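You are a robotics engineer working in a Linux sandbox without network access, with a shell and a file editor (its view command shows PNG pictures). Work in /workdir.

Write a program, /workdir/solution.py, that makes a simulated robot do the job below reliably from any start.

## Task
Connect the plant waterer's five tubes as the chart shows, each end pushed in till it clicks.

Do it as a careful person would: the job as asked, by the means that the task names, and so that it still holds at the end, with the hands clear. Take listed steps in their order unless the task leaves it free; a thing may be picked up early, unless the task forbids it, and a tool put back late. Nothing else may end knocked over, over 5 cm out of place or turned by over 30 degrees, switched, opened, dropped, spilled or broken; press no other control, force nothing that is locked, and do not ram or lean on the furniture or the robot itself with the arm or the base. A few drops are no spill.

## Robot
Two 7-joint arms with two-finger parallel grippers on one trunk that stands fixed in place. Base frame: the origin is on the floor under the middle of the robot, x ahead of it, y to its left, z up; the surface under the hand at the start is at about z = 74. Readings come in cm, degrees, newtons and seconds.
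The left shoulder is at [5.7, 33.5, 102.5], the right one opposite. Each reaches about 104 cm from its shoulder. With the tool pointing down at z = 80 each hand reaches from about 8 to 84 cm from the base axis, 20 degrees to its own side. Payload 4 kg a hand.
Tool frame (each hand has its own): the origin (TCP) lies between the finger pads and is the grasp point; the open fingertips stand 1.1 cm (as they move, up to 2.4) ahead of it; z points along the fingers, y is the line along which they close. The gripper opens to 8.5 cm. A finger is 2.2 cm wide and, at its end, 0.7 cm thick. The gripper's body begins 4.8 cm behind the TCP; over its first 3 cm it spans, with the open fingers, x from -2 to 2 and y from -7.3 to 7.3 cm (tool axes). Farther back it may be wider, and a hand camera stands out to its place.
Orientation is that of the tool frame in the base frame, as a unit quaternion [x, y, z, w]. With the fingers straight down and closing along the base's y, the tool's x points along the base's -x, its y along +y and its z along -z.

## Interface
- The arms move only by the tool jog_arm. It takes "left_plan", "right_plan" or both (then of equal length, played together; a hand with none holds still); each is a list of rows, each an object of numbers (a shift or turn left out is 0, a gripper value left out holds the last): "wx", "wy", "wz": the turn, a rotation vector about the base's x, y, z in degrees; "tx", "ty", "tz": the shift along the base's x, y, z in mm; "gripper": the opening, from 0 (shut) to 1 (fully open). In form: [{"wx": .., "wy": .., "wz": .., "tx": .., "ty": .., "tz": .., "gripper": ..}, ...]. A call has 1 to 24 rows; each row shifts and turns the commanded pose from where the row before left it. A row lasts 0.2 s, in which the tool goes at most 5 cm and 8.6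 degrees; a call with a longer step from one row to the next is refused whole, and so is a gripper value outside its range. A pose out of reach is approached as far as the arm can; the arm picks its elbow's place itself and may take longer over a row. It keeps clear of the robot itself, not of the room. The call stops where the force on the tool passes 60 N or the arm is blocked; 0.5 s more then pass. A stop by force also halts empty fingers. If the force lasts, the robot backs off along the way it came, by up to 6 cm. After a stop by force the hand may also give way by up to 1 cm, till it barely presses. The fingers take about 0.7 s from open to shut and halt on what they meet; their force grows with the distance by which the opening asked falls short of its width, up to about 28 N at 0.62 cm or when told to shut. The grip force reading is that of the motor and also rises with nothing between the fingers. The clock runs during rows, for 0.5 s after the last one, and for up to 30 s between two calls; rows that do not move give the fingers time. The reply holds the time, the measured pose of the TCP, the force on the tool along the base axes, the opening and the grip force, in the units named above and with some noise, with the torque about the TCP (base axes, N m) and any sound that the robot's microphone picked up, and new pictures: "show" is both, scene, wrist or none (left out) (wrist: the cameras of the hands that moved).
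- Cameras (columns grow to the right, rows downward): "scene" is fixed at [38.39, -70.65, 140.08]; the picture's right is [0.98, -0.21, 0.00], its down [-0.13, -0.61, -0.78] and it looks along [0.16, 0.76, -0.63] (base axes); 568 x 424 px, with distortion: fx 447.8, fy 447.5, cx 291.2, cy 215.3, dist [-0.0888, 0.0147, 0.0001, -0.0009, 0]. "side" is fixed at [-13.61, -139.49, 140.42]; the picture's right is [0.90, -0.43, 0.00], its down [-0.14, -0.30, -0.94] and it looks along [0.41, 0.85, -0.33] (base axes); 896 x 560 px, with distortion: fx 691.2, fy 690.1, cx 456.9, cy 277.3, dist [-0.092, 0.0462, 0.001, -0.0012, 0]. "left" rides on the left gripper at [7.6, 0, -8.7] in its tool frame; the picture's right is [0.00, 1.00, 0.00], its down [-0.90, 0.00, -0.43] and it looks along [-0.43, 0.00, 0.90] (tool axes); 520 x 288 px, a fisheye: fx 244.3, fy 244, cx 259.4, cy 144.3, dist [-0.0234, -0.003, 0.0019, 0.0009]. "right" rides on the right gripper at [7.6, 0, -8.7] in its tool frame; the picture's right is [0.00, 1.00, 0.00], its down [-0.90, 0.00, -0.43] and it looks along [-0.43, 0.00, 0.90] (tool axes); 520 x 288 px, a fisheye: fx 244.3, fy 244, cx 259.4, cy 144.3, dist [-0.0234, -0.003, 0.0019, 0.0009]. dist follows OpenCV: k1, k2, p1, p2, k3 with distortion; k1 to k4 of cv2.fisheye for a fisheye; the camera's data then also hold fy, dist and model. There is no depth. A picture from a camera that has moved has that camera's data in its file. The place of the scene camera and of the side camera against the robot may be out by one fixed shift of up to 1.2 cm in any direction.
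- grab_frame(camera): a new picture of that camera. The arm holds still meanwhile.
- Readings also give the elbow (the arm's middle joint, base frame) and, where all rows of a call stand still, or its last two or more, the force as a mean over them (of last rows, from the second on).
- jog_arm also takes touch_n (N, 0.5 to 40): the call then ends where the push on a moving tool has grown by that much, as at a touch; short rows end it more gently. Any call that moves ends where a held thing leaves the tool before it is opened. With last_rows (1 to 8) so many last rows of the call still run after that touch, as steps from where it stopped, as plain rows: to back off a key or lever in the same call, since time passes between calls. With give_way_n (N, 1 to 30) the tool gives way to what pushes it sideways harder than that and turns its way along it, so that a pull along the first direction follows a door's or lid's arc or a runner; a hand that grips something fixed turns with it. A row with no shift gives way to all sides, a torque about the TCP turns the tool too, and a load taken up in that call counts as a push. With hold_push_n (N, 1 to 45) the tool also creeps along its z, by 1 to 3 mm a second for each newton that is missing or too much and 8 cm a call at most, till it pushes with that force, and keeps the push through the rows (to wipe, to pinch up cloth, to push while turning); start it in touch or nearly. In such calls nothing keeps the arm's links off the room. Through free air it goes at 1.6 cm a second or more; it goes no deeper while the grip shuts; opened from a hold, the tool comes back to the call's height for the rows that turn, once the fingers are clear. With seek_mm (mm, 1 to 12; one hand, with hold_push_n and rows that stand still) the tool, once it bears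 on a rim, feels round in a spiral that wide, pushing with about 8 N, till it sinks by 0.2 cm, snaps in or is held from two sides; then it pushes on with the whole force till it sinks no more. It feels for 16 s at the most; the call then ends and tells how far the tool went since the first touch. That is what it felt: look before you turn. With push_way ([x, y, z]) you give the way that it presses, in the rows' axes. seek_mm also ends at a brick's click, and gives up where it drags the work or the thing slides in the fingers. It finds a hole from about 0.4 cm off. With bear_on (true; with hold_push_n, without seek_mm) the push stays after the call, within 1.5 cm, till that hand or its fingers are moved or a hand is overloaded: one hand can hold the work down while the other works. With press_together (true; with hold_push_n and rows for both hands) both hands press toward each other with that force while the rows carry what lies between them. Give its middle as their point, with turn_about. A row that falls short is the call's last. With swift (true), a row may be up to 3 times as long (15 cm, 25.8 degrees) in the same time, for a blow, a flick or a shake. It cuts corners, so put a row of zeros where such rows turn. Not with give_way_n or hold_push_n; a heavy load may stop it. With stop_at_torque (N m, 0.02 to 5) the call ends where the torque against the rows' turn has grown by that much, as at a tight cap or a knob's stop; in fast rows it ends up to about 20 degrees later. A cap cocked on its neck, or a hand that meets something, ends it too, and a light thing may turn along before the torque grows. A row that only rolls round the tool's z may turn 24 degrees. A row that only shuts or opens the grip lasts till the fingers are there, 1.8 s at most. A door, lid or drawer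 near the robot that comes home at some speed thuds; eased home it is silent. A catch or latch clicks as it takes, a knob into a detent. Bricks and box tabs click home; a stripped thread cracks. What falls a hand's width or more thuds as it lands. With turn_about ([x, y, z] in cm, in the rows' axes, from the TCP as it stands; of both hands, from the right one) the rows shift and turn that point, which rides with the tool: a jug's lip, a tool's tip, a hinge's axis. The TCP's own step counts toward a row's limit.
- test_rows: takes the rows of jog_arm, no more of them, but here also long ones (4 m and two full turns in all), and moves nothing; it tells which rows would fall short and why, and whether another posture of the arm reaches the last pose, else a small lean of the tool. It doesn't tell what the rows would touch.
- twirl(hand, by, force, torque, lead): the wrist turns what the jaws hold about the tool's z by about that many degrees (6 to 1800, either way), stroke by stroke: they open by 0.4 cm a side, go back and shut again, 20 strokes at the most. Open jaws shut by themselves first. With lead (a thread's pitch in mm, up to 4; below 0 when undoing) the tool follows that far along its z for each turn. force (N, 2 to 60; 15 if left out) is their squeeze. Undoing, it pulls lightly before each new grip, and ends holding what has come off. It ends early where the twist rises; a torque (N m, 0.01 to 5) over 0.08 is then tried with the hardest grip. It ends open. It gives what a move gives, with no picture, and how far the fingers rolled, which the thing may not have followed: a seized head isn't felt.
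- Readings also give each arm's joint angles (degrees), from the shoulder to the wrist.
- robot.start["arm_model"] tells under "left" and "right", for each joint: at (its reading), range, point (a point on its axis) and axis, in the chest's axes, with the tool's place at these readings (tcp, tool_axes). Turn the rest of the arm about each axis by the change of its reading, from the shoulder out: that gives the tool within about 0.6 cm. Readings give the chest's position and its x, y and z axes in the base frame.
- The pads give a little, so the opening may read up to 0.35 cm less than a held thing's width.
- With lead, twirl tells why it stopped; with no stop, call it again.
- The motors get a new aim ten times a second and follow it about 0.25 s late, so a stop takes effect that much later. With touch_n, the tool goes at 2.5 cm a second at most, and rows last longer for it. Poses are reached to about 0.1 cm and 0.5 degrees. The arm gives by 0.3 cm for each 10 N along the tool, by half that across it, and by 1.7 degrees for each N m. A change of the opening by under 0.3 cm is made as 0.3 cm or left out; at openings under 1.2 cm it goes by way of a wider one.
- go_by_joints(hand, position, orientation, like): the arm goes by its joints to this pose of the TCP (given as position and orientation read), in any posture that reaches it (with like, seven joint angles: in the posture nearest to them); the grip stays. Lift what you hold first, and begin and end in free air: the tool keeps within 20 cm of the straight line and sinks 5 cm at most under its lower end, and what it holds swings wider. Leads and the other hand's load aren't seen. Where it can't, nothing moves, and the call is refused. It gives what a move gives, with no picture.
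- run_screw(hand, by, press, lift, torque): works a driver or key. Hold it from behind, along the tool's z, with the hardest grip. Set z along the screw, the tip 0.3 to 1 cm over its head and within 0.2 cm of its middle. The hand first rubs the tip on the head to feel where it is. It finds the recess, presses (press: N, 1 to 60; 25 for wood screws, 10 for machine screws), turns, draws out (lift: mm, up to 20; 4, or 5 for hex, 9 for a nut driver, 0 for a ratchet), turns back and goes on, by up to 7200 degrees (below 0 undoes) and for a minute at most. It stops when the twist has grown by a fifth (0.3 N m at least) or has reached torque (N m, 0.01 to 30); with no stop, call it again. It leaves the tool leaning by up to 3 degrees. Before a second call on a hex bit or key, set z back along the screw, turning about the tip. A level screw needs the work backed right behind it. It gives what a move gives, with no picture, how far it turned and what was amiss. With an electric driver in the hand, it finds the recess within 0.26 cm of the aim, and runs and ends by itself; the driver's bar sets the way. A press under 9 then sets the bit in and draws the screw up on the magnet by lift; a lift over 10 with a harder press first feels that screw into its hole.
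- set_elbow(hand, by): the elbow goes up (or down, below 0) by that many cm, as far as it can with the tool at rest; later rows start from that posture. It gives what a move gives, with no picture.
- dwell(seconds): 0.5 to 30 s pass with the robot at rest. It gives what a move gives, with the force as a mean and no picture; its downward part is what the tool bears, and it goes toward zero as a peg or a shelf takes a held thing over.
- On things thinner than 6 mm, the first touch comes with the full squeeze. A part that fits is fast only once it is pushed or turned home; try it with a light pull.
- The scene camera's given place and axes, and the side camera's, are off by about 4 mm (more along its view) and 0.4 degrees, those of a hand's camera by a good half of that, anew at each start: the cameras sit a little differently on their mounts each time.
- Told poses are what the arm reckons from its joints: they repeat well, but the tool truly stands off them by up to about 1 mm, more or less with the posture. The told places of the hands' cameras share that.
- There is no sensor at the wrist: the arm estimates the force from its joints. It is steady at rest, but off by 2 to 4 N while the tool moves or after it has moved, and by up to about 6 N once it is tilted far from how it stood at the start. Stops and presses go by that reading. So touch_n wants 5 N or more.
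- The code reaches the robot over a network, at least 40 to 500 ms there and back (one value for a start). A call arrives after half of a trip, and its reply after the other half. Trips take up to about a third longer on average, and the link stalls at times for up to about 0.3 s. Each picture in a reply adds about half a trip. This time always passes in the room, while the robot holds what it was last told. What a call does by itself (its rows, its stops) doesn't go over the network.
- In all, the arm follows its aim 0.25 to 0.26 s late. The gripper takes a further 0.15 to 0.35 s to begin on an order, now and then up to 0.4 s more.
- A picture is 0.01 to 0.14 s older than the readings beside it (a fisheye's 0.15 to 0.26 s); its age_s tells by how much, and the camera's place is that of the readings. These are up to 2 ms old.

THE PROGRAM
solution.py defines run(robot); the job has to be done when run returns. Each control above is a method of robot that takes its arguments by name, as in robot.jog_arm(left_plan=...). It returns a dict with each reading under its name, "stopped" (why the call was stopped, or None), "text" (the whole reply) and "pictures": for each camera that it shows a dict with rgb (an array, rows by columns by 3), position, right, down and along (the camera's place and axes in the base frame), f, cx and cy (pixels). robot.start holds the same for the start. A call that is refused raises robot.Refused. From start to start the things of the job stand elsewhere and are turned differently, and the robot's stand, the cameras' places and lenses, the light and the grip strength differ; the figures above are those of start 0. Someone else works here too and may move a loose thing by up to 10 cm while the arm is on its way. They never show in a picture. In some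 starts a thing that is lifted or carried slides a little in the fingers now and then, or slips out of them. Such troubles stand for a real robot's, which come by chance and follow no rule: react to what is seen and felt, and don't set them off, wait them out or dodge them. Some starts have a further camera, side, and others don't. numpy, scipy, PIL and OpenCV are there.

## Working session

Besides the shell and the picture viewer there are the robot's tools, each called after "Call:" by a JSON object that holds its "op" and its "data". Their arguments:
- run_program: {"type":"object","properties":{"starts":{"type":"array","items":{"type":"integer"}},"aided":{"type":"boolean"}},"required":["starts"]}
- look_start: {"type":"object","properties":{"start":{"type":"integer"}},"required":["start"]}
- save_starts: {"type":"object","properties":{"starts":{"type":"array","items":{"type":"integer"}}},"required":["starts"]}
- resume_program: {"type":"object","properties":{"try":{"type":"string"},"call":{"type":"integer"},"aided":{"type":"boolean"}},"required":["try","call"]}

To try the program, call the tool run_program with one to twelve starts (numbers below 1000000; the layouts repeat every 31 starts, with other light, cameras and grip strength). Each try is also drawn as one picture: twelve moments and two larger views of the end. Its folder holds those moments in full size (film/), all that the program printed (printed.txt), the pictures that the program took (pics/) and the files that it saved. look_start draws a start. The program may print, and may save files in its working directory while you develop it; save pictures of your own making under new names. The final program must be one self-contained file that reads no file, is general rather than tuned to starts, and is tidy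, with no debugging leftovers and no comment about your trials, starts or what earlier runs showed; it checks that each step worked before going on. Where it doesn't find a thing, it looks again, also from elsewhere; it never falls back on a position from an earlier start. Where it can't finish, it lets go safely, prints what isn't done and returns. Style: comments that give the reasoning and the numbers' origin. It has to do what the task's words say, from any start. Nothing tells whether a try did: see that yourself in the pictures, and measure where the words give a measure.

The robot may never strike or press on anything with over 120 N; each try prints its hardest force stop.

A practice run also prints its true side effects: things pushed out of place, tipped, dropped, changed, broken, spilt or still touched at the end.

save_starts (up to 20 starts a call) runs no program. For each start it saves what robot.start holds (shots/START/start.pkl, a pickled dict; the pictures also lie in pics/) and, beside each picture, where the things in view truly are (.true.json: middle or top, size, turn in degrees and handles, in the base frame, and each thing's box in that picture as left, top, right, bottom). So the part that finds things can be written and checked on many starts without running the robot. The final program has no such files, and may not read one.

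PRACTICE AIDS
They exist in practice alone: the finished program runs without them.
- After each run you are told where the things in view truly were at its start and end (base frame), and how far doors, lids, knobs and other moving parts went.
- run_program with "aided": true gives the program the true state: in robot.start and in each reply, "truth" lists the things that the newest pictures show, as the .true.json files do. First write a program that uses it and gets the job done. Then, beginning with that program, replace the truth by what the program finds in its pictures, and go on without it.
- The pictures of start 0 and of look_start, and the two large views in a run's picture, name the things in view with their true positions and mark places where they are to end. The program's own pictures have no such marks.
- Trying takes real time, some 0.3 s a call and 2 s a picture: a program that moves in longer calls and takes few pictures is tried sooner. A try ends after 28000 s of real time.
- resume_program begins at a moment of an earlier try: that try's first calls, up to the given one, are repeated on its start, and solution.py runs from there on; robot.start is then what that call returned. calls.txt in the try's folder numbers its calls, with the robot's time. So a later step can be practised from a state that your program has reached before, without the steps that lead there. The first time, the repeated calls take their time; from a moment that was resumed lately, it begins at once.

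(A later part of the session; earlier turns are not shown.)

View /workdir/runs/047_start496196/film.png

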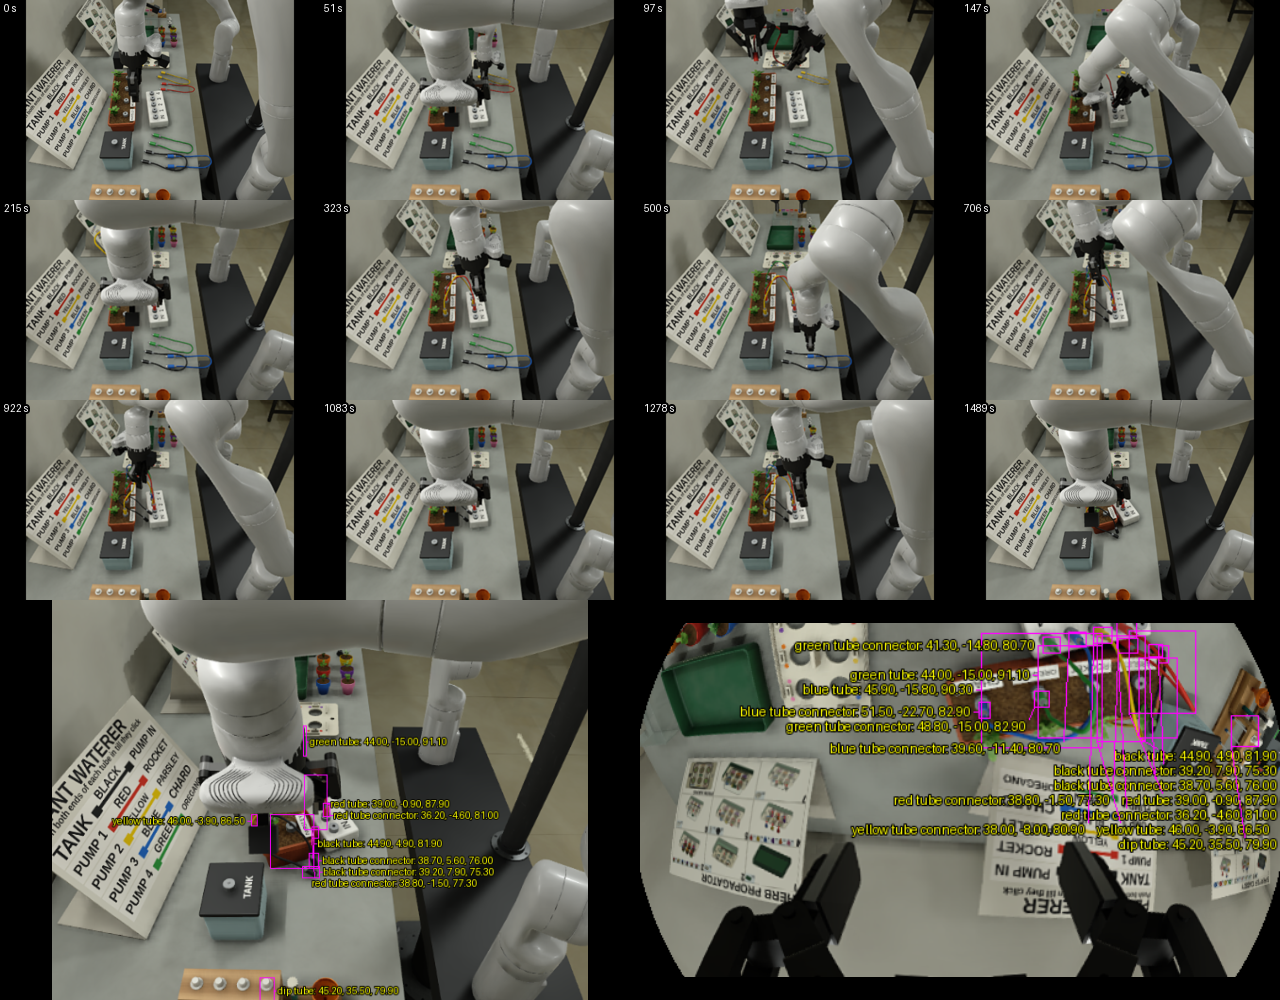

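```bash
cd /workdir && ls runs/047_start496196 runs/047_start496196/film; ls runs/047_start496196/pics | wc -l; cat seq.py; head -c 1500 runs/047_start496196/calls.txt
```

```text
runs/047_start496196:
calls.txt
film
film.png
pics
printed.txt
solution.py

runs/047_start496196/film:
00_0s.png
01_51s.png
02_97s.png
03_147s.png
04_215s.png
05_323s.png
06_500s.png
07_706s.png
08_922s.png
09_1083s.png
10_1278s.png
11_1489s.png
318
import sys,glob,os
run,lo,hi=sys.argv[1],int(sys.argv[2]),int(sys.argv[3])
L=[l.split() for l in open(f'runs/{run}/calls.txt') if l[0].isdigit()]
fs=[os.path.basename(f)[:-4] for f in sorted(glob.glob(f'runs/{run}/pics/*.png'))][4:]
k=0;t0=0;out=[]
for l in L:
    t=float(l[1]); n=int(l[0]); s=''
    if l[3]=='grab_frame': s=f'<{n}:{fs[k][:5]}>'; k+=1
    else: s={'jog_arm':'','go_by_joints':'J','dwell':'D'}[l[3]]+f'{t-t0:.1f}'
    if lo<=n<=hi: out.append(s)
    t0=t
print(' '.join(out))
1 3.1 s go_by_joints
2 4.1 s jog_arm
3 4.6 s grab_frame
4 6.3 s jog_arm
5 6.8 s grab_frame
6 8.3 s jog_arm
7 8.8 s grab_frame
8 10.4 s jog_arm
9 10.8 s grab_frame
10 24.7 s go_by_joints
11 25.7 s jog_arm
12 28.1 s go_by_joints
13 29.1 s jog_arm
14 29.6 s grab_frame
15 31.8 s jog_arm
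16 33.4 s jog_arm
17 33.9 s grab_frame
18 35.4 s jog_arm
19 35.9 s grab_frame
20 38.1 s jog_arm
21 45.7 s jog_arm
22 46.2 s grab_frame
23 49.9 s jog_arm
24 51.1 s jog_arm
25 52.7 s jog_arm
26 54.4 s jog_arm
27 57.2 s jog_arm
28 59.5 s jog_arm
29 71.2 s go_by_joints
30 72.2 s jog_arm
31 74.2 s jog_arm
32 76.8 s dwell
33 77.3 s grab_frame
34 78.6 s jog_arm
35 79.1 s grab_frame
36 84.0 s jog_arm
37 84.5 s grab_frame
38 88.2 s jog_arm
39 88.8 s grab_frame
40 90.5 s jog_arm
41 92.1 s jog_arm
42 92.6 s grab_frame
43 94.5 s jog_arm
44 97.4 s jog_arm
45 99.0 s jog_arm
46 100.7 s jog_arm
47 110.2 s go_by_joints
48 111.2 s jog_arm
49 113.8 s dwell
50 114.3 s grab_frame
51 115.6 s jog_arm
52 116.1 s grab_frame
53 118.2 s jog_arm
54 118.7 s grab_frame
55 122.5 s jog_arm
56 122.9 s grab_frame
57 124.7 s jog_arm
58 126.3 s jog_arm
59 126.8 s grab_frame
60 128.5 s jog_arm
61 131.3 s jog_arm
62 131.8 s grab_frame
63 133.8 s jog_arm
64 135.9 s jog_arm
65 136.3 s grab_frame
66 136.9 s grab_frame
67 138.6 s jog_arm
68 139.1 s grab_frame
69 139.6 s grab_frame
70 141.3 s jog_arm
71 141.8 s grab_frame
72 142.3 s grab_frame
73 144.0 s jog_arm
74 145.3 s jog_arm
75 146.9 s jog_arm
76 150.2 s jog_arm
77 151.4 s jog_arm
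78
```

```bash
cd /workdir && cat src/d_task.py
```

```text
# ---------------------------------------------------------------------------- the job

# The chart: each tube's port on the pump, the part and port at its far end, and the hand that
# serves the pump. The other hand comes from its own side, so the inner ports go first.
CHART = {"red": ("1", "trough", "ROCKET", "right"), "yellow": ("2", "trough", "PARSLEY", "right"),
         "green": ("4", "trough", "OREGANO", "left"), "blue": ("3", "trough", "CHARD", "left"),
         "black": ("IN", "tank", "TANK", "right")}

LYING = TABLE + BARREL_R        # height of a plug on the table
RESTING = 88.0                  # and at most that of one that has fallen on the tank
ABOVE = 101.0                   # a TCP this high clears the finished tubes, which arch up to 97
LEVEL = np.array([heading(a) for a in range(0, 360, 10)])
PICK_OPENING = 2.8              # 0.7 cm to either side of a barrel, and still narrow among tubes
# Where the fingers may come down, in cm along a plug, and their opening. With another plug close
# beside it, they come down narrowly where there is room and then slide up to the barrel.
ENTRIES = [(0.0, PICK_OPENING)] + [(along, 1.9) for along in (0.0, 1.2, -1.2, 2.4, -2.4, 3.6, -3.6)]
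TETHERED = 92.0                 # no higher goes a TCP with a tube that is fast in the light pump
RELEASE = 2.2                   # frees a seated plug without reaching the plants 2 cm from it
# For pushing, the fingers cross the barrel at this angle: the tube then passes the hand's body,
# and the pads bear on a line long enough to keep the plug from tipping.
SLANT = 35.0
# The barrel's middle in that grip. With the plug home, the pads' lowest corner is 0.4 cm clear of the port.
HOLD = np.array([0.25, 0.0, 2.1])
SEAT = 1.1                      # how high a barrel's middle then stands over the port
IN_MOUTH = 0.65                 # how deep a spigot goes into its port before the catch
ENTERED = 0.35                  # deeper than this, it no longer stands on the rim
# A port's funnel catches a spigot 0.2 cm off, so spots 0.28 cm apart in a honeycomb leave no gap.
# These shifts (back toward the hand's camera, and sideways) are tried in turn, first those along
# the camera's line of sight, which is the least certain direction.
SHIFTS = ((0, 0), (-0.28, 0), (0.28, 0), (-0.14, 0.24), (-0.14, -0.24), (0.14, 0.24), (0.14, -0.24),
          (-0.55, 0), (0.55, 0), (0, 0.48), (0, -0.48))
# Points on the outside of a hand at PICK_OPENING, in the tool's frame: the corners of fingers,
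# links and body (z, half sizes along x and y), and the camera.
HAND = np.array([[x * wide, y * long, z] for z, wide, long in
                 ((0, 1.1, 2.3), (-2.2, 1.4, 4.6), (-4.3, 1.9, 5.6), (-6.4, 2, 6.6), (-9, 2, 6.6), (-9, 3.8, 3))
                 for x in (1, -1) for y in (1, -1)] + [[9.5, y, -7.5] for y in (2.5, -2.5)])


def shifted(pose, offset):
    """The pose moved along its own axes."""
    return pose[0] + pose[1] @ offset, pose[1]


def raised(pose, height):
    return np.r_[pose[0][:2], height], pose[1]


def slant_pose(plug, out, slant=SLANT, hold=HOLD):
    """The hand on a plug, coming from the side out, with its fingers slanting toward the spigot."""
    out = unit(out - out @ plug.axis * plug.axis)
    cos, sin = np.cos(np.radians(slant)), np.sin(np.radians(slant))
    x, z = sin * plug.axis + cos * out, cos * plug.axis - sin * out
    axes = np.column_stack([x, np.cross(z, x), z])
    return plug.place - axes @ hold, axes


def grasps(plug):
    """The ways to pick up a plug, as (slant, pose). Square across it is best. Leaning back over
    the tube keeps the hand's wide links off tall things beside the plug."""
    if plug.axis[2] < -0.7:         # it hangs or stands on its spigot
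        return [(SLANT, slant_pose(plug, heading(a))) for a in range(90, 271, 30)]
    # The shut fingertips are at z = 2.37 and stay 0.2 cm or more over what the plug lies on.
    place, axes = slant_pose(plug, Z, 90, np.array([0, 0, 2.0]))
    found = [(90, (place, axes * [-1, -1, 1]))]
    for slant, ahead in ((55, 0.4), (45, 0.45), (35, 0.3)):
        cos, sin = np.cos(np.radians(slant)), np.sin(np.radians(slant))
        hold = [-1.1, 0, 2.37] + 0.5 * np.array([cos, 0, -sin]) + ahead * np.array([sin, 0, cos])
        found.append((slant, slant_pose(plug, Z, slant, hold)))
    return found


def footprint(pose, opening, plug):
    """Where the fingers stand low enough to meet a barrel that lies beside this plug."""
    finger = grid([-1.1, opening / 2 + 0.15, 0], [1.1, opening / 2 + 0.7, 2.37], (0.44, 0.27, 0.59)).reshape(-1, 3)
    points = pose[0] + np.r_[finger, finger * [1, -1, 1]] @ pose[1].T
    return points[points[:, 2] < plug.place[2] + 0.8] * [1, 1, 0] + plug.place[2] * Z


def slant_of(held):
    """The angle from the fingers to a held plug's spigot; above 0 toward the camera."""
    return float(np.degrees(np.arctan2(held.axis[0], held.axis[2])))


def spare(held):
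    """How much farther a held plug stands out of the fingers than in the grip for pushing."""
    return float((held.place - HOLD) @ held.axis)


class Job(Rig):
    """A tube is lifted by one plug, so that the other hangs spigot down. The free hand takes that
    one in the grip for pushing; then the first plug is let hang and taken likewise. Both hands
    carry the plugs to their ports and push them home, the pump's first.

    What comes next always follows from what the hands hold, so the job goes on after a mishap.
    """

    def __init__(self, robot):
        super().__init__(robot)
        self.parts = make_parts()
        self.todo = list(CHART)
        self.seated = {}            # by colour: the place of its plug in the pump
        self.tried = []             # grasps begun, as (place, slant, entry), so as not to repeat a bad one
        self.ghosts = []            # places where a closer look showed no plug to pick up
        self.undone = {}            # by colour: what is amiss with a tube that was given up
        self.misses = 0             # mishaps since the last step that worked
        self.begun = None           # the colour of the tube that was lifted last
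        self.choose(self.todo[0])

    def choose(self, colour):
        self.colour = colour
        self.near = self.left if CHART[colour][3] == "left" else self.right
        self.far = self.other(self.near)
        self.slant = SLANT          # for taking this tube's plugs as they hang

    def home(self, arm):
        """The azimuth from which a hand takes a hanging plug. At right angles to each other the
        hands stay apart, and each is turned as it will be at its port."""
        return 180 - 5 * arm.side if arm is self.near else 92 * arm.side

    def holders(self):
        return [arm for arm in (self.near, self.far) if arm.held]

    def park(self, arm):
        self.travel(arm, (np.array([42, 27 * arm.side, 114.0]), tool_axes(self.home(arm), 20)), FULL_OPENING)

    # ------------------------------------------------------------------------ finding

    def survey(self):
        """Finds each camera's place on its hand, and the pump, the trough and the tank."""
        shots = {arm: [] for arm in self.arms}
        for x, tilt in ((38, 0), (45, 22)):
            for arm in self.arms:
                self.travel(arm, (np.array([x, 16 * arm.side, 109.0]), tool_axes(180, tilt)), FULL_OPENING)
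                shots[arm].append((self.bare_look(arm), arm.pose))
                arm.grey = shots[arm][0][0].grey
        views = []
        for arm in self.arms:
            arm.mount = find_mount(*zip(*shots[arm]))
            dbg('mount', arm.mount)
            for view, (place, axes) in shots[arm]:
                view.eye += axes @ arm.mount
                for corners in finger_bodies(FULL_OPENING):
                    view.hide(place + corners @ axes.T)
                views.append(view)
        for x, y in ((50, 14), (36, 20), (56, 22)):
            if self.find_parts(views):
                return
            for arm in self.arms:
                self.travel(arm, (np.array([x, y * arm.side, 112.0]), tool_axes(180, 12)))
                views.append(self.look(arm))
        raise Mishap("the pump, the trough or the tank isn't in sight")

    def find_parts(self, views):
        """The pump stands within reach of both hands, and the others within a tube's length of it."""
        pump = self.parts["pump"]
        regions = ("pump", (25, -25), (65, 25)), ("trough", (4, -20), (26, 12)), ("tank", (0, 8), (28, 38))
        for name, low, high in regions:
            part, origin = self.parts[name], np.zeros(2) if name == "pump" else pump.place[:2]
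            score, part.place, part.yaw = part.match(views, origin + low, origin + high)
            dbg(name, score, part.place, part.yaw)
            if score < 0.55:
                return False
        return True

    def recheck(self, part, view):
        """Follows a part that has been moved: it then matches better somewhere else. A port's
        pitch away or more, chance matches reach 0.6, so such a one has to be clearly better."""
        spot = part.place[:2]
        there = part.match([view], spot - 1.2, spot + 1.2, part.yaw + np.array([-3, 0, 3]))[0]
        score, place, yaw = part.match([view], spot - 12, spot + 12)
        dbg('recheck', there, score, place - part.place, yaw - part.yaw)
        if score > 0.45 and score - there > (0.002 if dist(place[:2], spot) < 3 else 0.02 if score > 0.62 else 0.08):
            part.place, part.yaw = place, yaw

    def overlook(self, arm, x, y, tilt):
        """A picture from 42 cm up, x ahead of the pump and y to the hand's own side of it."""
        axes = tool_axes(180, tilt)
        eye = np.r_[self.parts["pump"].place[:2] + [x, y * arm.side], TABLE + 42]
        self.park(self.other(arm))
        self.travel(arm, (eye - axes @ CAMERA, axes), FULL_OPENING)
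        return self.look(arm)

    def settle(self, views, colour, plug):
        """Fits a plug; the table gives the height of one that lies on it better than the pictures."""
        fitted = refine_plug(views, colour, plug)
        if fitted.place[2] < LYING + 0.3:
            fitted = refine_plug(views, colour, Plug([*fitted.place[:2], LYING], fitted.axis), keep_height=True)
        return fitted

    def loose_plugs(self, views, colour, places, axes):
        """Over 0.8 of a plug's outline meets an edge, and under 0.7 for a tube's bend or a shadow."""
        plugs = [self.settle(views, colour, plug) for plug in find_plugs(views, colour, places, axes, 4)
                 if plug.score > 0.55 and max(tail_score(view, colour, plug) for view in views) > 0.55]
        barred = self.ghosts + ([self.seated[colour]] if colour in self.seated else [])
        return [plug for plug in plugs if plug.score > 0.72 and all(dist(plug.place, spot) > 2 for spot in barred)]

    def next_tube(self):
        """Looks over the table for the next tube, and gives one of its plugs. A tube that lies
        on others goes before them, and so does one that was dropped, or it would be buried."""
        first = self.right if self.todo[0] in ("red", "yellow") else self.left
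        colours = [self.begun] if self.begun in self.todo else self.todo
        pump, views = self.parts["pump"].place * [1, 1, 0], {first: [], self.other(first): []}

        def room(arm, top, step):
            return grid(pump + [-NEAR_EDGE, 22 * arm.side - 24, LYING], pump + [22, 22 * arm.side + 24, top], step)

        # Leaning back a little, a camera sees whole tubes up to the table's edge.
        for x, y in ((-10, 22), (-3, 13)):
            for arm in views:
                views[arm].append(view := self.overlook(arm, x, y, -10))
                self.recheck(self.parts["pump"], view)
                places = room(arm, LYING, 0.15).reshape(-1, 3)
                found = {c: plugs[0] for c in colours if (plugs := self.loose_plugs([view], c, places, LEVEL))}
                under = {c: lies_under(view, c, [o for o in found if o != c], places - 0.3 * Z) for c in found}
                dbg('found', {c: (found[c].place[:2], round(found[c].score, 2), round(under[c], 2)) for c in found})
                if found:
                    self.choose(min(found, key=lambda c: max(under[c], 0.45)))
                    return found[self.colour]
        # None lies flat on the table, so each hand's two pictures are searched in depth.
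        for arm in views:
            for colour in colours:
                for plug in self.loose_plugs(views[arm], colour, room(arm, RESTING, 0.3), directions(-Z, 125, 15)):
                    self.choose(colour)
                    return plug
        self.ghosts, self.begun = [], None
        raise Mishap("no loose plug is in sight")

    # ------------------------------------------------------------------------ taking

    def best_grasp(self, arm, views, plugs):
        """The plug, pose and entry that leave the hand most room. In the costs, 1 is about as bad
        as a finger on a tube, or as one corner of the hand in some thing."""
        options = []
        for plug in plugs:
            crowds = [crowding(view, plug.place) for view in views]
            # Where a tube crosses itself, the spigot of its lower strand is raised; lifting that
            # one would hook the other.
            own = 2 * max(0.9 - plug.score, 0) + 8 * np.clip(plug.axis[2], 0, 0.15)
            for slant, (place, axes) in grasps(plug):
                lean = angle_between(-Z, axes[:, 2])
                # A tube that is fast in the pump can't hang, so its grip has to do for the push.
                if lean > 50 or self.colour in self.seated and slant > 45:
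                    continue
                places = place + np.outer([along for along, _ in ENTRIES], plug.axis * [1, 1, 0])
                hands = places[:, None] + HAND @ axes.T
                bumps = (np.min([clutter(view, hands, self.parts) for view in views], axis=0)
                         + sum(ramp(part.gap(hands), 1.3, -1.3) for part in self.parts.values())).sum(1)
                for entry, start, bump in zip(ENTRIES, places, np.maximum(bumps, bumps[0])):
                    spots = footprint((start, axes), entry[1], plug)
                    crowd = np.mean([view.at(image, spots) for view, image in zip(views, crowds)], axis=0).max()
                    again = sum((s == slant) + (e == entry) for p, s, e in self.tried if dist(p, plug.place) < 1.5)
                    cost = own + 0.02 * lean + bump + 5 * crowd ** 3 + 0.2 * abs(entry[0]) + again
                    options.append((cost + 0.3 * (entry != ENTRIES[0]), plug, slant, (place, axes), entry))
        options.sort(key=lambda option: option[0])
        dbg('grasps', [(o[1].place[:2].round(), o[2], o[4], round(float(o[0]), 1)) for o in options[:5]])
        for _, plug, slant, pose, entry in options[:12]:
            if arm.reaches(shifted(pose, [0, 0, -7])):
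                self.tried.append((plug.place, slant, entry))
                return plug, pose, entry
< truncated lines 262-378 >
... (plug.place, plug.axis, plug.score, 'true', true_near(self.colour, plug.place)) or ()))
        if not plug:
            raise Mishap("the hanging plug isn't in sight")
        self.close_on(arm, plug)

    def close_on(self, arm, plug):
        """Brings the fingers round a hanging plug and shuts them. It may still creep, so only
        pictures from near by count: two from 6.5 cm off, and one from between the fingers."""
        out, views = heading(self.home(arm)), []
        poses = [shifted(slant_pose(plug, out, self.slant), [0, side, -6.5]) for side in (-3.8, 3.8)]
        # A twisted tube holds its plug up close to the holder. Points this near mean that the hands touch.
        holder = cKDTree(finger_points(self.other(arm).pose, 2 * BARREL_R))
        if min(holder.query(finger_points(pose, FULL_OPENING))[0].min() for pose in poses) < 0.6:
            raise Mishap("the plug hangs too near the other hand")
        for pose in poses:
            self.feel(arm, pose)
            views.append(self.look(arm))
        plug = self.hanging_plug(views, grid(plug.place - 1.5, plug.place + 1.5, 0.15), directions(plug.axis, 12, 5))
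        if not plug:
            raise Mishap("the hanging plug has moved")
        dbg('close', plug.place, plug.axis, plug.score, 'true', true_near(self.colour, plug.place) - plug.place)
        pose = slant_pose(plug, out, self.slant)
        self.move({arm: shifted(pose, [0, 0, -5])}, opening={arm: 4.0})
        self.move({arm: pose}, 1.5)
        views.append(last := self.look(arm))
        # One picture alone places a plug to within 0.4 cm, by its size, and 0.7 or more of its outline fits.
        alone = refine_plug([last], self.colour, plug, blur=1.0)
        dbg('last', dist(alone.place, plug.place), alone.score, 'true', (true_near(self.colour, plug.place) - plug.place) @ arm.axes)
        if not shows(last, self.colour, plug) or alone.score < 0.55 or dist(alone.place, plug.place) > 0.55:
            self.slant = SLANT + 8      # gives the tube 1.5 cm more room beside the hand's body
            raise Mishap("the hand has pushed the hanging plug aside")
        held = arm.to_tool(refine_plug(views, self.colour, plug))
        self.grip(arm, Plug(held.place * [1, 0, 1], held.axis * [1, 0, 1]))     # the pads centre it
        arm.ready = True
        dbg('took', state(arm), arm.held.place, 'true', true_held(self.colour, arm))

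    def let_hang(self, arm):
        """Lets this hand's plug hang from the other hand, from close by so that it swings little."""
        holder, out = self.other(arm), heading(self.home(arm))
        pose, below, _ = self.hanging_pose(holder)
        self.move({holder: pose, arm: (below + 11.5 * out + 5 * Z, arm.axes)}, 2)
        dbg('swap', state(*self.arms), true_held(self.colour, holder))
        self.let_go(arm, FULL_OPENING)
        self.move({arm: (below + 16 * out + 12 * Z + (8 * arm.side * Y if arm is self.near else 0), arm.axes)})

    def lay_down(self, arm):
        """Puts the held plug on the table beside the pump. A loose tube then runs away from the
        table's edge, and one that is fast in the pump arches back from a plug that points ahead."""
        tethered, pump = self.colour in self.seated, self.parts["pump"].place * [1, 1, 0]
        spot = pump + [2 if tethered else -8, 19 * arm.side, 0]
        axes = tool_axes(180 * ((slant_of(arm.held) > 0) != tethered))
        self.travel(arm, (spot + (TETHERED if tethered else 119) * Z, axes))
        self.feel(arm, (spot + (LYING + 3) * Z, axes), must_arrive=False)
        self.let_go(arm, PICK_OPENING)

    # ------------------------------------------------------------------------ plugging in

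    def target(self, arm):
        inlet, part, outlet, _ = CHART[self.colour]
        return (self.parts["pump"], inlet) if arm is self.near else (self.parts[part], outlet)

    def port(self, arm):
        part, name = self.target(arm)
        return part.port(name)

    def approach(self, arm):
        """The azimuth toward which a hand leans at its port. At the trough it is 22 degrees off
        the row, which keeps the far finger off the plant behind the port."""
        part = self.target(arm)[0]
        if arm is self.near:
            return 180 + part.yaw
        return part.yaw + 112 * arm.side if part is self.parts["trough"] else 95 * arm.side

    def over_port(self, arm, height, back=0.0, side=0.0):
        """The pose that holds the plug upright with its spigot so high over the port."""
        azimuth = self.approach(arm)
        axes = tool_axes(azimuth, slant_of(arm.held))
        tip = self.port(arm) + height * Z + back * heading(azimuth) + side * heading(azimuth + 90)
        return tip - axes @ arm.held.tip, axes

    def find_ports(self, arms):
        """Carries the plugs toward their ports, and finds these and the plugs in pictures on the way."""
        def high():
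            return {arm: self.over_port(arm, 100 - self.port(arm)[2], 2.5) for arm in arms}

        # Nearly upright, or else from where it is parked, the pump's hand sees the parts whole,
        # which tells one port from the next.
        both, poses = len(arms) == 2, high()
        if both:
            self.move({**poses, self.near: (poses[self.near][0] + 3 * Z, tool_axes(self.approach(self.near), 15))}, 2)
        view = self.look(self.near)
        for arm in arms:
            self.recheck(self.target(arm)[0], view)
        dbg('over', state(*self.arms), *[true_held(self.colour, a) for a in self.arms])
        if both:
            self.move(high(), 2)
        shots = {arm: [] for arm in arms}
        for height, side in ((10 if both else 5.5, 0), (4.5, 3.5), (4.5, -3.5)):
            self.move({arm: self.over_port(arm, height, 2.5, side) for arm in arms}, 2, may_unwind=not both)
            for arm in arms:
                shots[arm].append((self.look(arm), arm.to_room(arm.held)))
        for arm in arms:
            views, plugs = zip(*shots[arm])
            place, share = find_port(views, self.port(arm), 1.5)
            dbg('port', self.port(arm), place, share)
            if share < 0.5 + 0.2 * dist(place[:2], self.port(arm)[:2]):     # a port has 0.7 or more
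                raise Mishap("a port isn't where it should be")
            part = self.target(arm)[0]
            part.place = part.place + (place - self.port(arm)) * [1, 1, 0]
            slide = slide_of(views, self.colour, plugs)
            dbg('slide', arm.name, slide, 'true', (true_held(self.colour, arm) - arm.held.place) @ arm.held.axis)
            if abs(slide) > 0.22:   # less is within the measure's scatter
                arm.held = Plug(arm.held.place + slide * arm.held.axis, arm.held.axis)
            # Farther back the spigot can't get into the mouth; farther out the pads barely hold.
            if both and abs(spare(arm.held)) > 0.8:
                arm.ready = False
                raise Mishap(f"the plug has slid in the {arm.name} hand")

    def depth(self, arm):
        """How deep the spigot is in its port: 0 on the rim and 1 at home."""
        return self.port(arm)[2] - arm.to_room(arm.held).tip[2]

    def push(self, arm, force):
        """One push, which eases off once it has reached the force. The rows lean a little toward
        the shoulder, as the arm gives the other way when it presses."""
        step = 2.0 * (0.17 * unit((arm.points[1] - arm.place) * [1, 1, 0]) - Z)
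        self.jog({arm: [dict(zip(("tx", "ty", "tz"), map(float, step)))] * 16}, touch_n=force)
        dbg('pushed', arm.name, arm.to_room(arm.held).tip - self.port(arm), arm.force, arm.opening, self.clicks, true_held(self.colour, arm))

    def regrip(self, arm):
        """Takes a plug anew while it stands in the port's mouth. One that doesn't stand there
        gets away, and is then taken again as it hangs."""
        held = Plug(arm.held.place - spare(arm.held) * arm.held.axis, arm.held.axis)
        self.let_go(arm, RELEASE)
        height = self.port(arm)[2] - IN_MOUTH - (arm.axes @ held.tip)[2]
        self.move({arm: raised(arm.pose, height)}, 0.5, must_arrive=False)
        self.grip(arm, held)
        dbg('regrip', arm.held.place, true_held(self.colour, arm), [(e['centre'], e['tilt']) for e in SPY.ends(self.colour)])

    def push_home(self, arm):
        """Pushes till the plug clicks, which takes some 16 N, and tells whether it did.

        A plug that bears on the rim or jams aslant is eased up and shifted. Once in the mouth it
        is never pulled out, for it sticks there hard enough to lift the pump.
        """
        clicks = self.clicks
        for attempt, (back, side) in enumerate(SHIFTS):
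            # On the rim the harder push would tip the plug in the fingers, which passes for depth.
            force = 28 if attempt > 1 and self.depth(arm) > ENTERED else 22
            if attempt:
                dbg('shift', back, side)
                self.move({arm: self.over_port(arm, min(0.25 - self.depth(arm), 0.3), back, side)}, 0.5,
                          must_arrive=False)
            for again in (False, True):
                if self.clicks == clicks:
                    self.push(arm, force)
                if self.clicks > clicks:
                    return True
                # With the plug too far back in the fingers, their tips meet the port before it is home.
                bottomed = self.depth(arm) - spare(arm.held) > 1.1
                jammed = self.depth(arm) > ENTERED and attempt > 0 and attempt % 2 == 0
                if again or not (bottomed or jammed):
                    break
                self.regrip(arm)
        if self.depth(arm) > ENTERED:
            return False
        arm.ready = self.colour in self.seated      # if it can, it takes the plug anew
        raise Mishap("the plug doesn't go into its port")

    def plug_in(self):
        arms = self.holders()
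        self.find_ports(arms)
        for height, back, speed in ((4.0, 2.5, 2), (3.5, 0, 2), (0.4, 0, 1)):
            self.move({arm: self.over_port(arm, height, back) for arm in arms}, speed)
        dbg('hover', state(*self.arms), *[true_held(self.colour, a) for a in self.arms])
        for arm in arms:
            if not self.push_home(arm):
                self.undone[self.colour] = "has an end that didn't click"
            self.seated.setdefault(self.colour, self.port(arm) + SEAT * Z)
            self.let_go(arm, RELEASE)
        self.todo.remove(self.colour)
        dbg('DONE', self.colour)
        self.withdraw()

    # ------------------------------------------------------------------------ the whole

    def withdraw(self):
        """Takes the hands up and apart. An empty one first backs out the way it came."""
        empty = [arm for arm in self.arms if not arm.held]
        for arm in empty:
            if arm.opening < RELEASE - 0.3:
                self.let_go(arm, PICK_OPENING)
        if backing := [arm for arm in empty if arm.place[2] < ABOVE or arm.opening < 8 and self.other(arm).held]:
            self.move({arm: shifted(arm.pose, [0, 0, -6]) for arm in backing}, 1.5, must_arrive=False)
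        goals = {}
        for arm in self.arms:
            height = TETHERED if arm.held and self.colour in self.seated else ABOVE + 3
            if arm.place[2] < height:
                lean, spin = lean_and_spin(arm.axes)
                goals[arm] = raised((arm.place, tool_axes(spin, min(np.degrees(np.linalg.norm(lean)), 25))), height)
        if goals:
            self.move(goals, 3, must_arrive=False)
        if len(empty) == 2:
            self.move({arm: (np.array([44, 25 * arm.side, 112.0]), tool_axes(lean_and_spin(arm.axes)[1]))
                       for arm in self.arms}, may_unwind=True, must_arrive=False)
        elif empty and self.colour in self.seated:
            self.park(empty[0])

    def step(self):
        holders = self.holders()
        if not holders:
            self.pick_up(self.next_tube())
        elif self.misses >= 3 or self.colour not in self.todo:      # begin this tube anew
            self.let_hang(holders[0]) if len(holders) == 2 else self.lay_down(holders[0])
            self.withdraw()
            if self.holders():
                return
        elif len(holders) == 1 and self.colour not in self.seated:
            self.take_hanging(self.other(holders[0]))
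        elif not all(arm.ready for arm in holders):
            self.let_hang(next(arm for arm in holders if not arm.ready))
        else:
            self.plug_in()
        self.misses = 0

    def connect_all(self):
        mishaps, shaken = dict.fromkeys(CHART, 0), False
        while (self.todo or self.holders()) and sum(mishaps.values()) < 60:
            try:
                if shaken:
                    shaken = False
                    self.withdraw()
                self.step()
            except (Mishap, self.robot.Refused) as mishap:
                colour = self.colour if self.colour in self.todo or self.holders() or not self.todo else self.todo[0]
                print(f"{colour} tube: {mishap}")
                dbg('MISHAP', mishap, state(*self.arms))
                shaken, self.misses = True, self.misses + 1
                mishaps[colour] += 1
                if mishaps[colour] >= 10 and colour in self.todo:
                    self.todo.remove(colour)
                    self.undone[colour] = "is in the pump only" if colour in self.seated else "isn't connected"
        self.undone.update(dict.fromkeys(self.todo, "isn't connected"))
        if shaken or self.holders():
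            for arm in self.holders():
                self.let_go(arm, PICK_OPENING)
            with contextlib.suppress(Mishap, self.robot.Refused):
                self.withdraw()

    def inspect(self):
        """A last look that no plug was pulled out again. In its port a plug scores about 0.5 to 1,
        and an empty port under 0.4."""
        views = [self.overlook(arm, -10, 14, 10) for arm in self.arms]
        self.park(self.right)
        for colour, (inlet, part, outlet, _) in CHART.items():
            for port in (self.parts["pump"].port(inlet), self.parts[part].port(outlet)):
                places = grid(port + [-1.2, -1.2, SEAT], port + [1.2, 1.2, SEAT], 0.15).reshape(-1, 3)
                dbg('seat', colour, np.array([plug_scores(view, colour, places, -Z[None]).max() for view in views]))
                if max(plug_scores(view, colour, places, -Z[None]).max() for view in views) < 0.45:
                    self.undone.setdefault(colour, "isn't seen in both of its ports")


def run(robot):
    job = Job(robot)
    try:
        job.survey()
    except Mishap as mishap:
        print(f"Not done, no tube is connected: {mishap}.")
        return
    job.connect_all()
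    with contextlib.suppress(Mishap, robot.Refused):
        job.inspect()
    for colour, fault in job.undone.items():
        print(f"Not done: the {colour} tube {fault}.")
    if not job.undone:
        print("All five tubes are connected; each end clicked.")
```

```bash
cd /workdir && sed -n 255,380p src/d_task.py; python3 seq.py 047_start496196 215 589
```

```text
                    options.append((cost + 0.3 * (entry != ENTRIES[0]), plug, slant, (place, axes), entry))
        options.sort(key=lambda option: option[0])
        dbg('grasps', [(o[1].place[:2].round(), o[2], o[4], round(float(o[0]), 1)) for o in options[:5]])
        for _, plug, slant, pose, entry in options[:12]:
            if arm.reaches(shifted(pose, [0, 0, -7])):
                self.tried.append((plug.place, slant, entry))
                return plug, pose, entry
        return None

    def pick_up(self, seen):
        tethered = self.colour in self.seated
        arm = self.far if tethered else self.left if seen.place[1] > self.parts["pump"].place[1] else self.right
        self.park(self.other(arm))
        views = []
        for side in (5, -5):
            over = raised((seen.place, tool_axes(azimuth_of(-seen.axis))), ABOVE)
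            self.travel(arm, shifted(over, [0, side, 0]), PICK_OPENING)
            views.append(self.look(arm))
        # It should lie as it was seen. But one picture gives no height: it may rest on some thing.
        low, high = np.maximum(seen.place - [7, 7, 1.5], [0, -99, LYING - 0.4]), seen.place + [7, 7, 1.6]
        axes = directions(Z, 180, 11)
        alike = axes[abs(np.arcsin(axes[:, 2]) - np.arcsin(seen.axis[2])) < 0.5]
        plugs = (self.loose_plugs(views, self.colour, grid(low, high, 0.2), alike)
                 or self.loose_plugs(views, self.colour, grid(low, [*high[:2], RESTING], 0.3), axes))
        grasp = self.best_grasp(arm, views, plugs)
        if not grasp:
            self.ghosts.append(seen.place)
            raise Mishap("no plug lies there within reach")
        plug, (place, axes), (along, opening) = grasp
        held = Plug((plug.place - place) @ axes, plug.axis @ axes)

        # A last look from near by tells that the plug is still there, and places it better. Only the
        # height is kept: the camera's slight tilt cancels in the pair, but not with this picture.
        near = shifted((place + along * plug.axis * [1, 1, 0], axes), [0, 0, -7])
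        self.travel(arm, raised(near, ABOVE), opening)
        self.feel(arm, near)
        views.append(self.look(arm))
        if not shows(views[-1], self.colour, plug):
            raise Mishap("the plug is no longer there")
        closer = refine_plug(views, self.colour, plug, keep_height=True)
        dbg('near', along, opening, plug.place, closer.place, closer.axis, closer.score, 'true', true_near(self.colour, plug.place))
        place = place + closer.place - plug.place
        self.feel(arm, (place + along * closer.axis * [1, 1, 0], axes), 1.0)
        if along:
            self.feel(arm, (place, axes), 1.0)
        if (place - arm.place) @ axes[:, 2] > 0.28:     # the tips would barely pass the barrel's middle
            raise Mishap("the fingers don't get down round the plug")
        self.grip(arm, held)
        arm.ready, self.begun = tethered, self.colour
        dbg('picked', state(arm), held.place, true_held(self.colour, arm))
        if tethered:
            self.move({arm: raised(arm.pose, max(TETHERED, arm.place[2] + 2))}, 2)
        else:
            self.draw_out(arm)

    def draw_out(self, arm):
        """Takes the tube up. Tubes that lie on it slide off toward its loop, so it is first drawn
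        away from the table's edge, and from the things that stand 30 cm or more beside the pump."""
        self.move({arm: raised(arm.pose, arm.place[2] + 8)}, 2)
        ahead, aside = (arm.place - self.parts["pump"].place)[:2] * [1, arm.side]
        way = np.array([np.clip((-2 if aside > 17 else -8) - ahead, 0, 8), -arm.side * np.clip(aside - 20, 0, 8), 0])
        for place in arm.place + np.outer([1, 0.5], way):
            if min(part.gap(place + HAND @ arm.axes.T).min() for part in self.parts.values()) > 2:
                self.feel(arm, (place, arm.axes), must_arrive=False)
                break
        self.move({arm: raised(arm.pose, ABOVE + 2)}, 2)
        # High enough for the free plug to pass over the parts, and out of the other hand's way.
        spin = lean_and_spin(arm.axes)[1]
        self.travel(arm, (np.array([46, 21 * arm.side, 119.0]), tool_axes(spin, 10, 100 * arm.side)))

    def hanging_pose(self, holder):
        """The holder's pose, the point around which the free plug then hangs, and the way from
        there back toward the holder.

        The offsets are those of the 31 cm tube under its own weight, as seen in pictures. The
        stations leave the free plug 5 cm over the finished tubes and both arms well within reach.
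        """
        taker, slant = self.other(holder), slant_of(holder.held)
        if slant < 0:
            back = self.home(taker) - 90 * holder.side
            below = np.array([50, 0, 102.5]) if taker is self.far else np.array([52, 4 * holder.side, 102.5])
            return (below + 9.2 * heading(back) + 18.8 * Z, tool_axes(back + 180, 30, back)), below, back
        back = self.home(holder) + 10 * np.sign(wrap(self.home(taker) - self.home(holder)))
        below = np.array([47, -2 * taker.side, 102.5]) - 4.4 * heading(self.home(taker))
        return (below + 7.6 * heading(back) + 15 * Z, tool_axes(back, slant - SLANT - 3)), below, back

    def hanging_plug(self, views, places, axes, least=0.65):
        for plug in find_plugs(views, self.colour, places, axes, 3):
            plug = refine_plug(views, self.colour, plug)
            dbg('fit', plug.score)
            if plug.score > least:
                return plug
        return None

    def spot_hanging(self, arm, below, back):
        """Finds the hanging plug in two pictures from afar."""
        out, views = heading(self.home(arm)), []
        afar = below + 10.8 * out + 10 * Z, tool_axes(self.home(arm), SLANT)
        self.travel(arm, shifted(afar, [0, 4, 0]), FULL_OPENING)
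        self.call("dwell", seconds=2.0)     # the plug stops swinging
        views.append(self.look(arm))
        self.move({arm: shifted(afar, [0, -4, 0])})
        views.append(self.look(arm))
        dbg('viewed', state(*self.arms), true_held(self.colour, self.other(arm)))
        # A tube keeps some of the bends it is given, so one that was handled may hang far off.
        box = 4.5 + 3 * abs(out)
        usual = grid(below - box, below + box, 0.22), directions(0.32 * heading(back) - Z, 25, 8)
        wide = grid(below - [12, 12, 14], below + [12, 12, 8], 0.3), directions(-Z, 100, 11)
        return self.hanging_plug(views, *usual, 0.72) or self.hanging_plug(views, *wide)

    def take_hanging(self, arm):
        """The free hand takes the hanging plug in the grip for pushing."""
        holder = self.other(arm)
        pose, below, back = self.hanging_pose(holder)
        if dist(pose[0], holder.place) > 1:
            self.travel(holder, pose)
        plug = self.spot_hanging(arm, below, back)
        dbg('hanging', below, *(plug and (plug.place, plug.axis, plug.score, 'true', true_near(self.colour, plug.place)) or ()))
        if (rise := min(below[2] - plug.place[2], 10) if plug else 8) > 3:
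            # It hangs among the finished tubes. To go higher, the wrist has to lean toward its shoulder.
            lean = turn(np.cross(Z, holder.points[1] - holder.place), 1.5 * rise)
            self.move({holder: (holder.place + rise * Z, lean @ holder.axes)}, 2, must_arrive=False)
            plug = self.spot_hanging(arm, below, back)
            dbg('raised', rise, *(plug and (plug.place, plug.axis, plug.score, 'true', true_near(self.colour, plug.place)) or ()))
        if not plug:
            raise Mishap("the hanging plug isn't in sight")
1.7 <216:252_l> <217:253_r> 1.7 <219:255_l> <220:256_r> 1.5 1.2 1.6 3.8 1.2 3.3 1.3 1.8 2.1 2.8 J2.7 1.5 J2.0 1.0 <235:272_l> 2.1 J3.1 1.6 <239:276_l> 1.6 <241:278_l> 2.5 7.7 <244:282_l> 3.6 5.7 1.6 3.4 2.8 2.2 J12.0 1.0 1.6 D2.7 <255:294_r> 1.4 <257:296_r> 3.7 <259:298_r> 3.7 <261:300_r> 1.8 1.6 <264:303_r> 1.9 2.7 1.6 1.6 J9.7 1.0 D2.6 <272:312_l> 1.5 <274:314_l> 2.9 <276:316_l> 3.7 <278:318_l> 1.9 1.6 <281:321_l> 1.7 3.3 <284:324_l> 1.9 2.0 <287:327_l> <288:328_r> 1.7 <290:330_l> <291:332_r> 1.7 <293:334_l> <294:335_r> 1.5 1.2 1.7 3.6 1.6 3.4 1.1 1.9 2.2 2.7 J2.5 1.6 J1.9 1.6 <309:351_l> J14.1 1.0 J9.4 1.5 <314:356_l> 1.5 <316:358_l> 2.3 2.1 1.7 J7.2 1.5 <322:365_l> J13.1 1.0 1.7 <326:369_r> 1.8 J12.4 1.1 <330:374_l> J13.0 1.0 2.0 <334:378_r> 3.3 3.8 <337:381_l> 2.2 <339:383_l> J13.1 1.5 5.7 <343:388_l> 3.3 1.4 1.7 1.8 2.3 1.7 1.8 <351:396_l> J12.6 1.1 1.6 <355:400_r> 1.8 J12.4 1.1 <359:405_l> J13.0 1.0 J4.0 1.0 <364:410_r> J4.9 1.1 4.6 <368:415_l> J2.7 1.1 <371:418_l> 6.2 5.7 <374:421_l> 3.2 1.2 1.8 2.0 2.2 1.6 1.7 <382:429_l> J12.5 1.0 1.6 <386:434_r> 1.9 J12.4 1.0 <390:438_l> J13.1 1.0 2.0 <394:442_r> 3.4 3.8 <397:445_l> J2.0 1.0 <400:449_l> 7.2 2.2 2.7 1.8 1.9 <406:456_l> J13.5 1.0 1.7 <410:460_r> 1.9 J12.4 1.0 <414:465_l>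 J13.0 1.1 J3.8 1.1 <419:470_r> J4.8 1.0 4.6 <423:474_l> J2.7 1.0 <426:477_l> J3.3 1.5 6.1 <430:481_l> 3.9 1.6 2.4 2.2 1.7 J7.3 1.6 <438:490_l> J12.9 1.0 1.7 <442:494_r> 1.9 J12.4 1.0 <446:498_l> J12.9 1.1 J3.8 1.1 <451:504_r> 1.5 J9.0 1.5 <455:508_r> 1.5 <457:510_r> 2.1 2.6 J8.4 1.6 J13.6 1.0 <464:517_l> J12.9 1.1 1.6 <468:522_r> 1.9 J12.4 1.0 <472:526_l> 1.7 2.0 <475:529_l> 2.3 <477:531_l> 3.0 2.5 1.7 1.7 <482:536_l> J13.3 1.0 1.7 <486:540_r> 2.0 J12.4 1.0 <490:545_l> J12.9 1.0 J4.0 1.0 <495:550_r> J4.7 1.0 3.9 <499:554_l> J2.0 1.1 <502:557_l> J10.9 1.0 5.7 <506:561_l> 3.1 1.7 1.8 2.2 1.7 2.2 <513:569_l> 1.5 J10.8 1.5 <517:573_l> 1.5 <519:575_l> 1.8 1.8 1.6 J11.2 1.6 <525:581_l> J12.9 1.1 1.6 <529:585_r> 1.9 J12.4 1.1 <533:589_l> J12.9 1.0 2.0 <537:594_r> 3.1 3.0 <540:597_l> 1.5 <542:599_l> 7.2 1.3 5.6 <546:603_l> 3.8 1.4 1.7 1.0 2.4 2.8 J16.5 1.0 J5.6 1.1 D2.6 <558:616_r> 1.3 <560:618_r> 2.3 1.3 D2.6 <564:622_r> 1.3 <566:624_r> 6.2 <568:626_r> 3.8 <570:628_r> 1.7 1.7 <573:631_r> 1.8 5.5 3.0 2.1 1.2 2.6 J2.8 1.6 2.2 <583:641_l> J11.2 1.1 1.2 <587:645_r> 1.3
```

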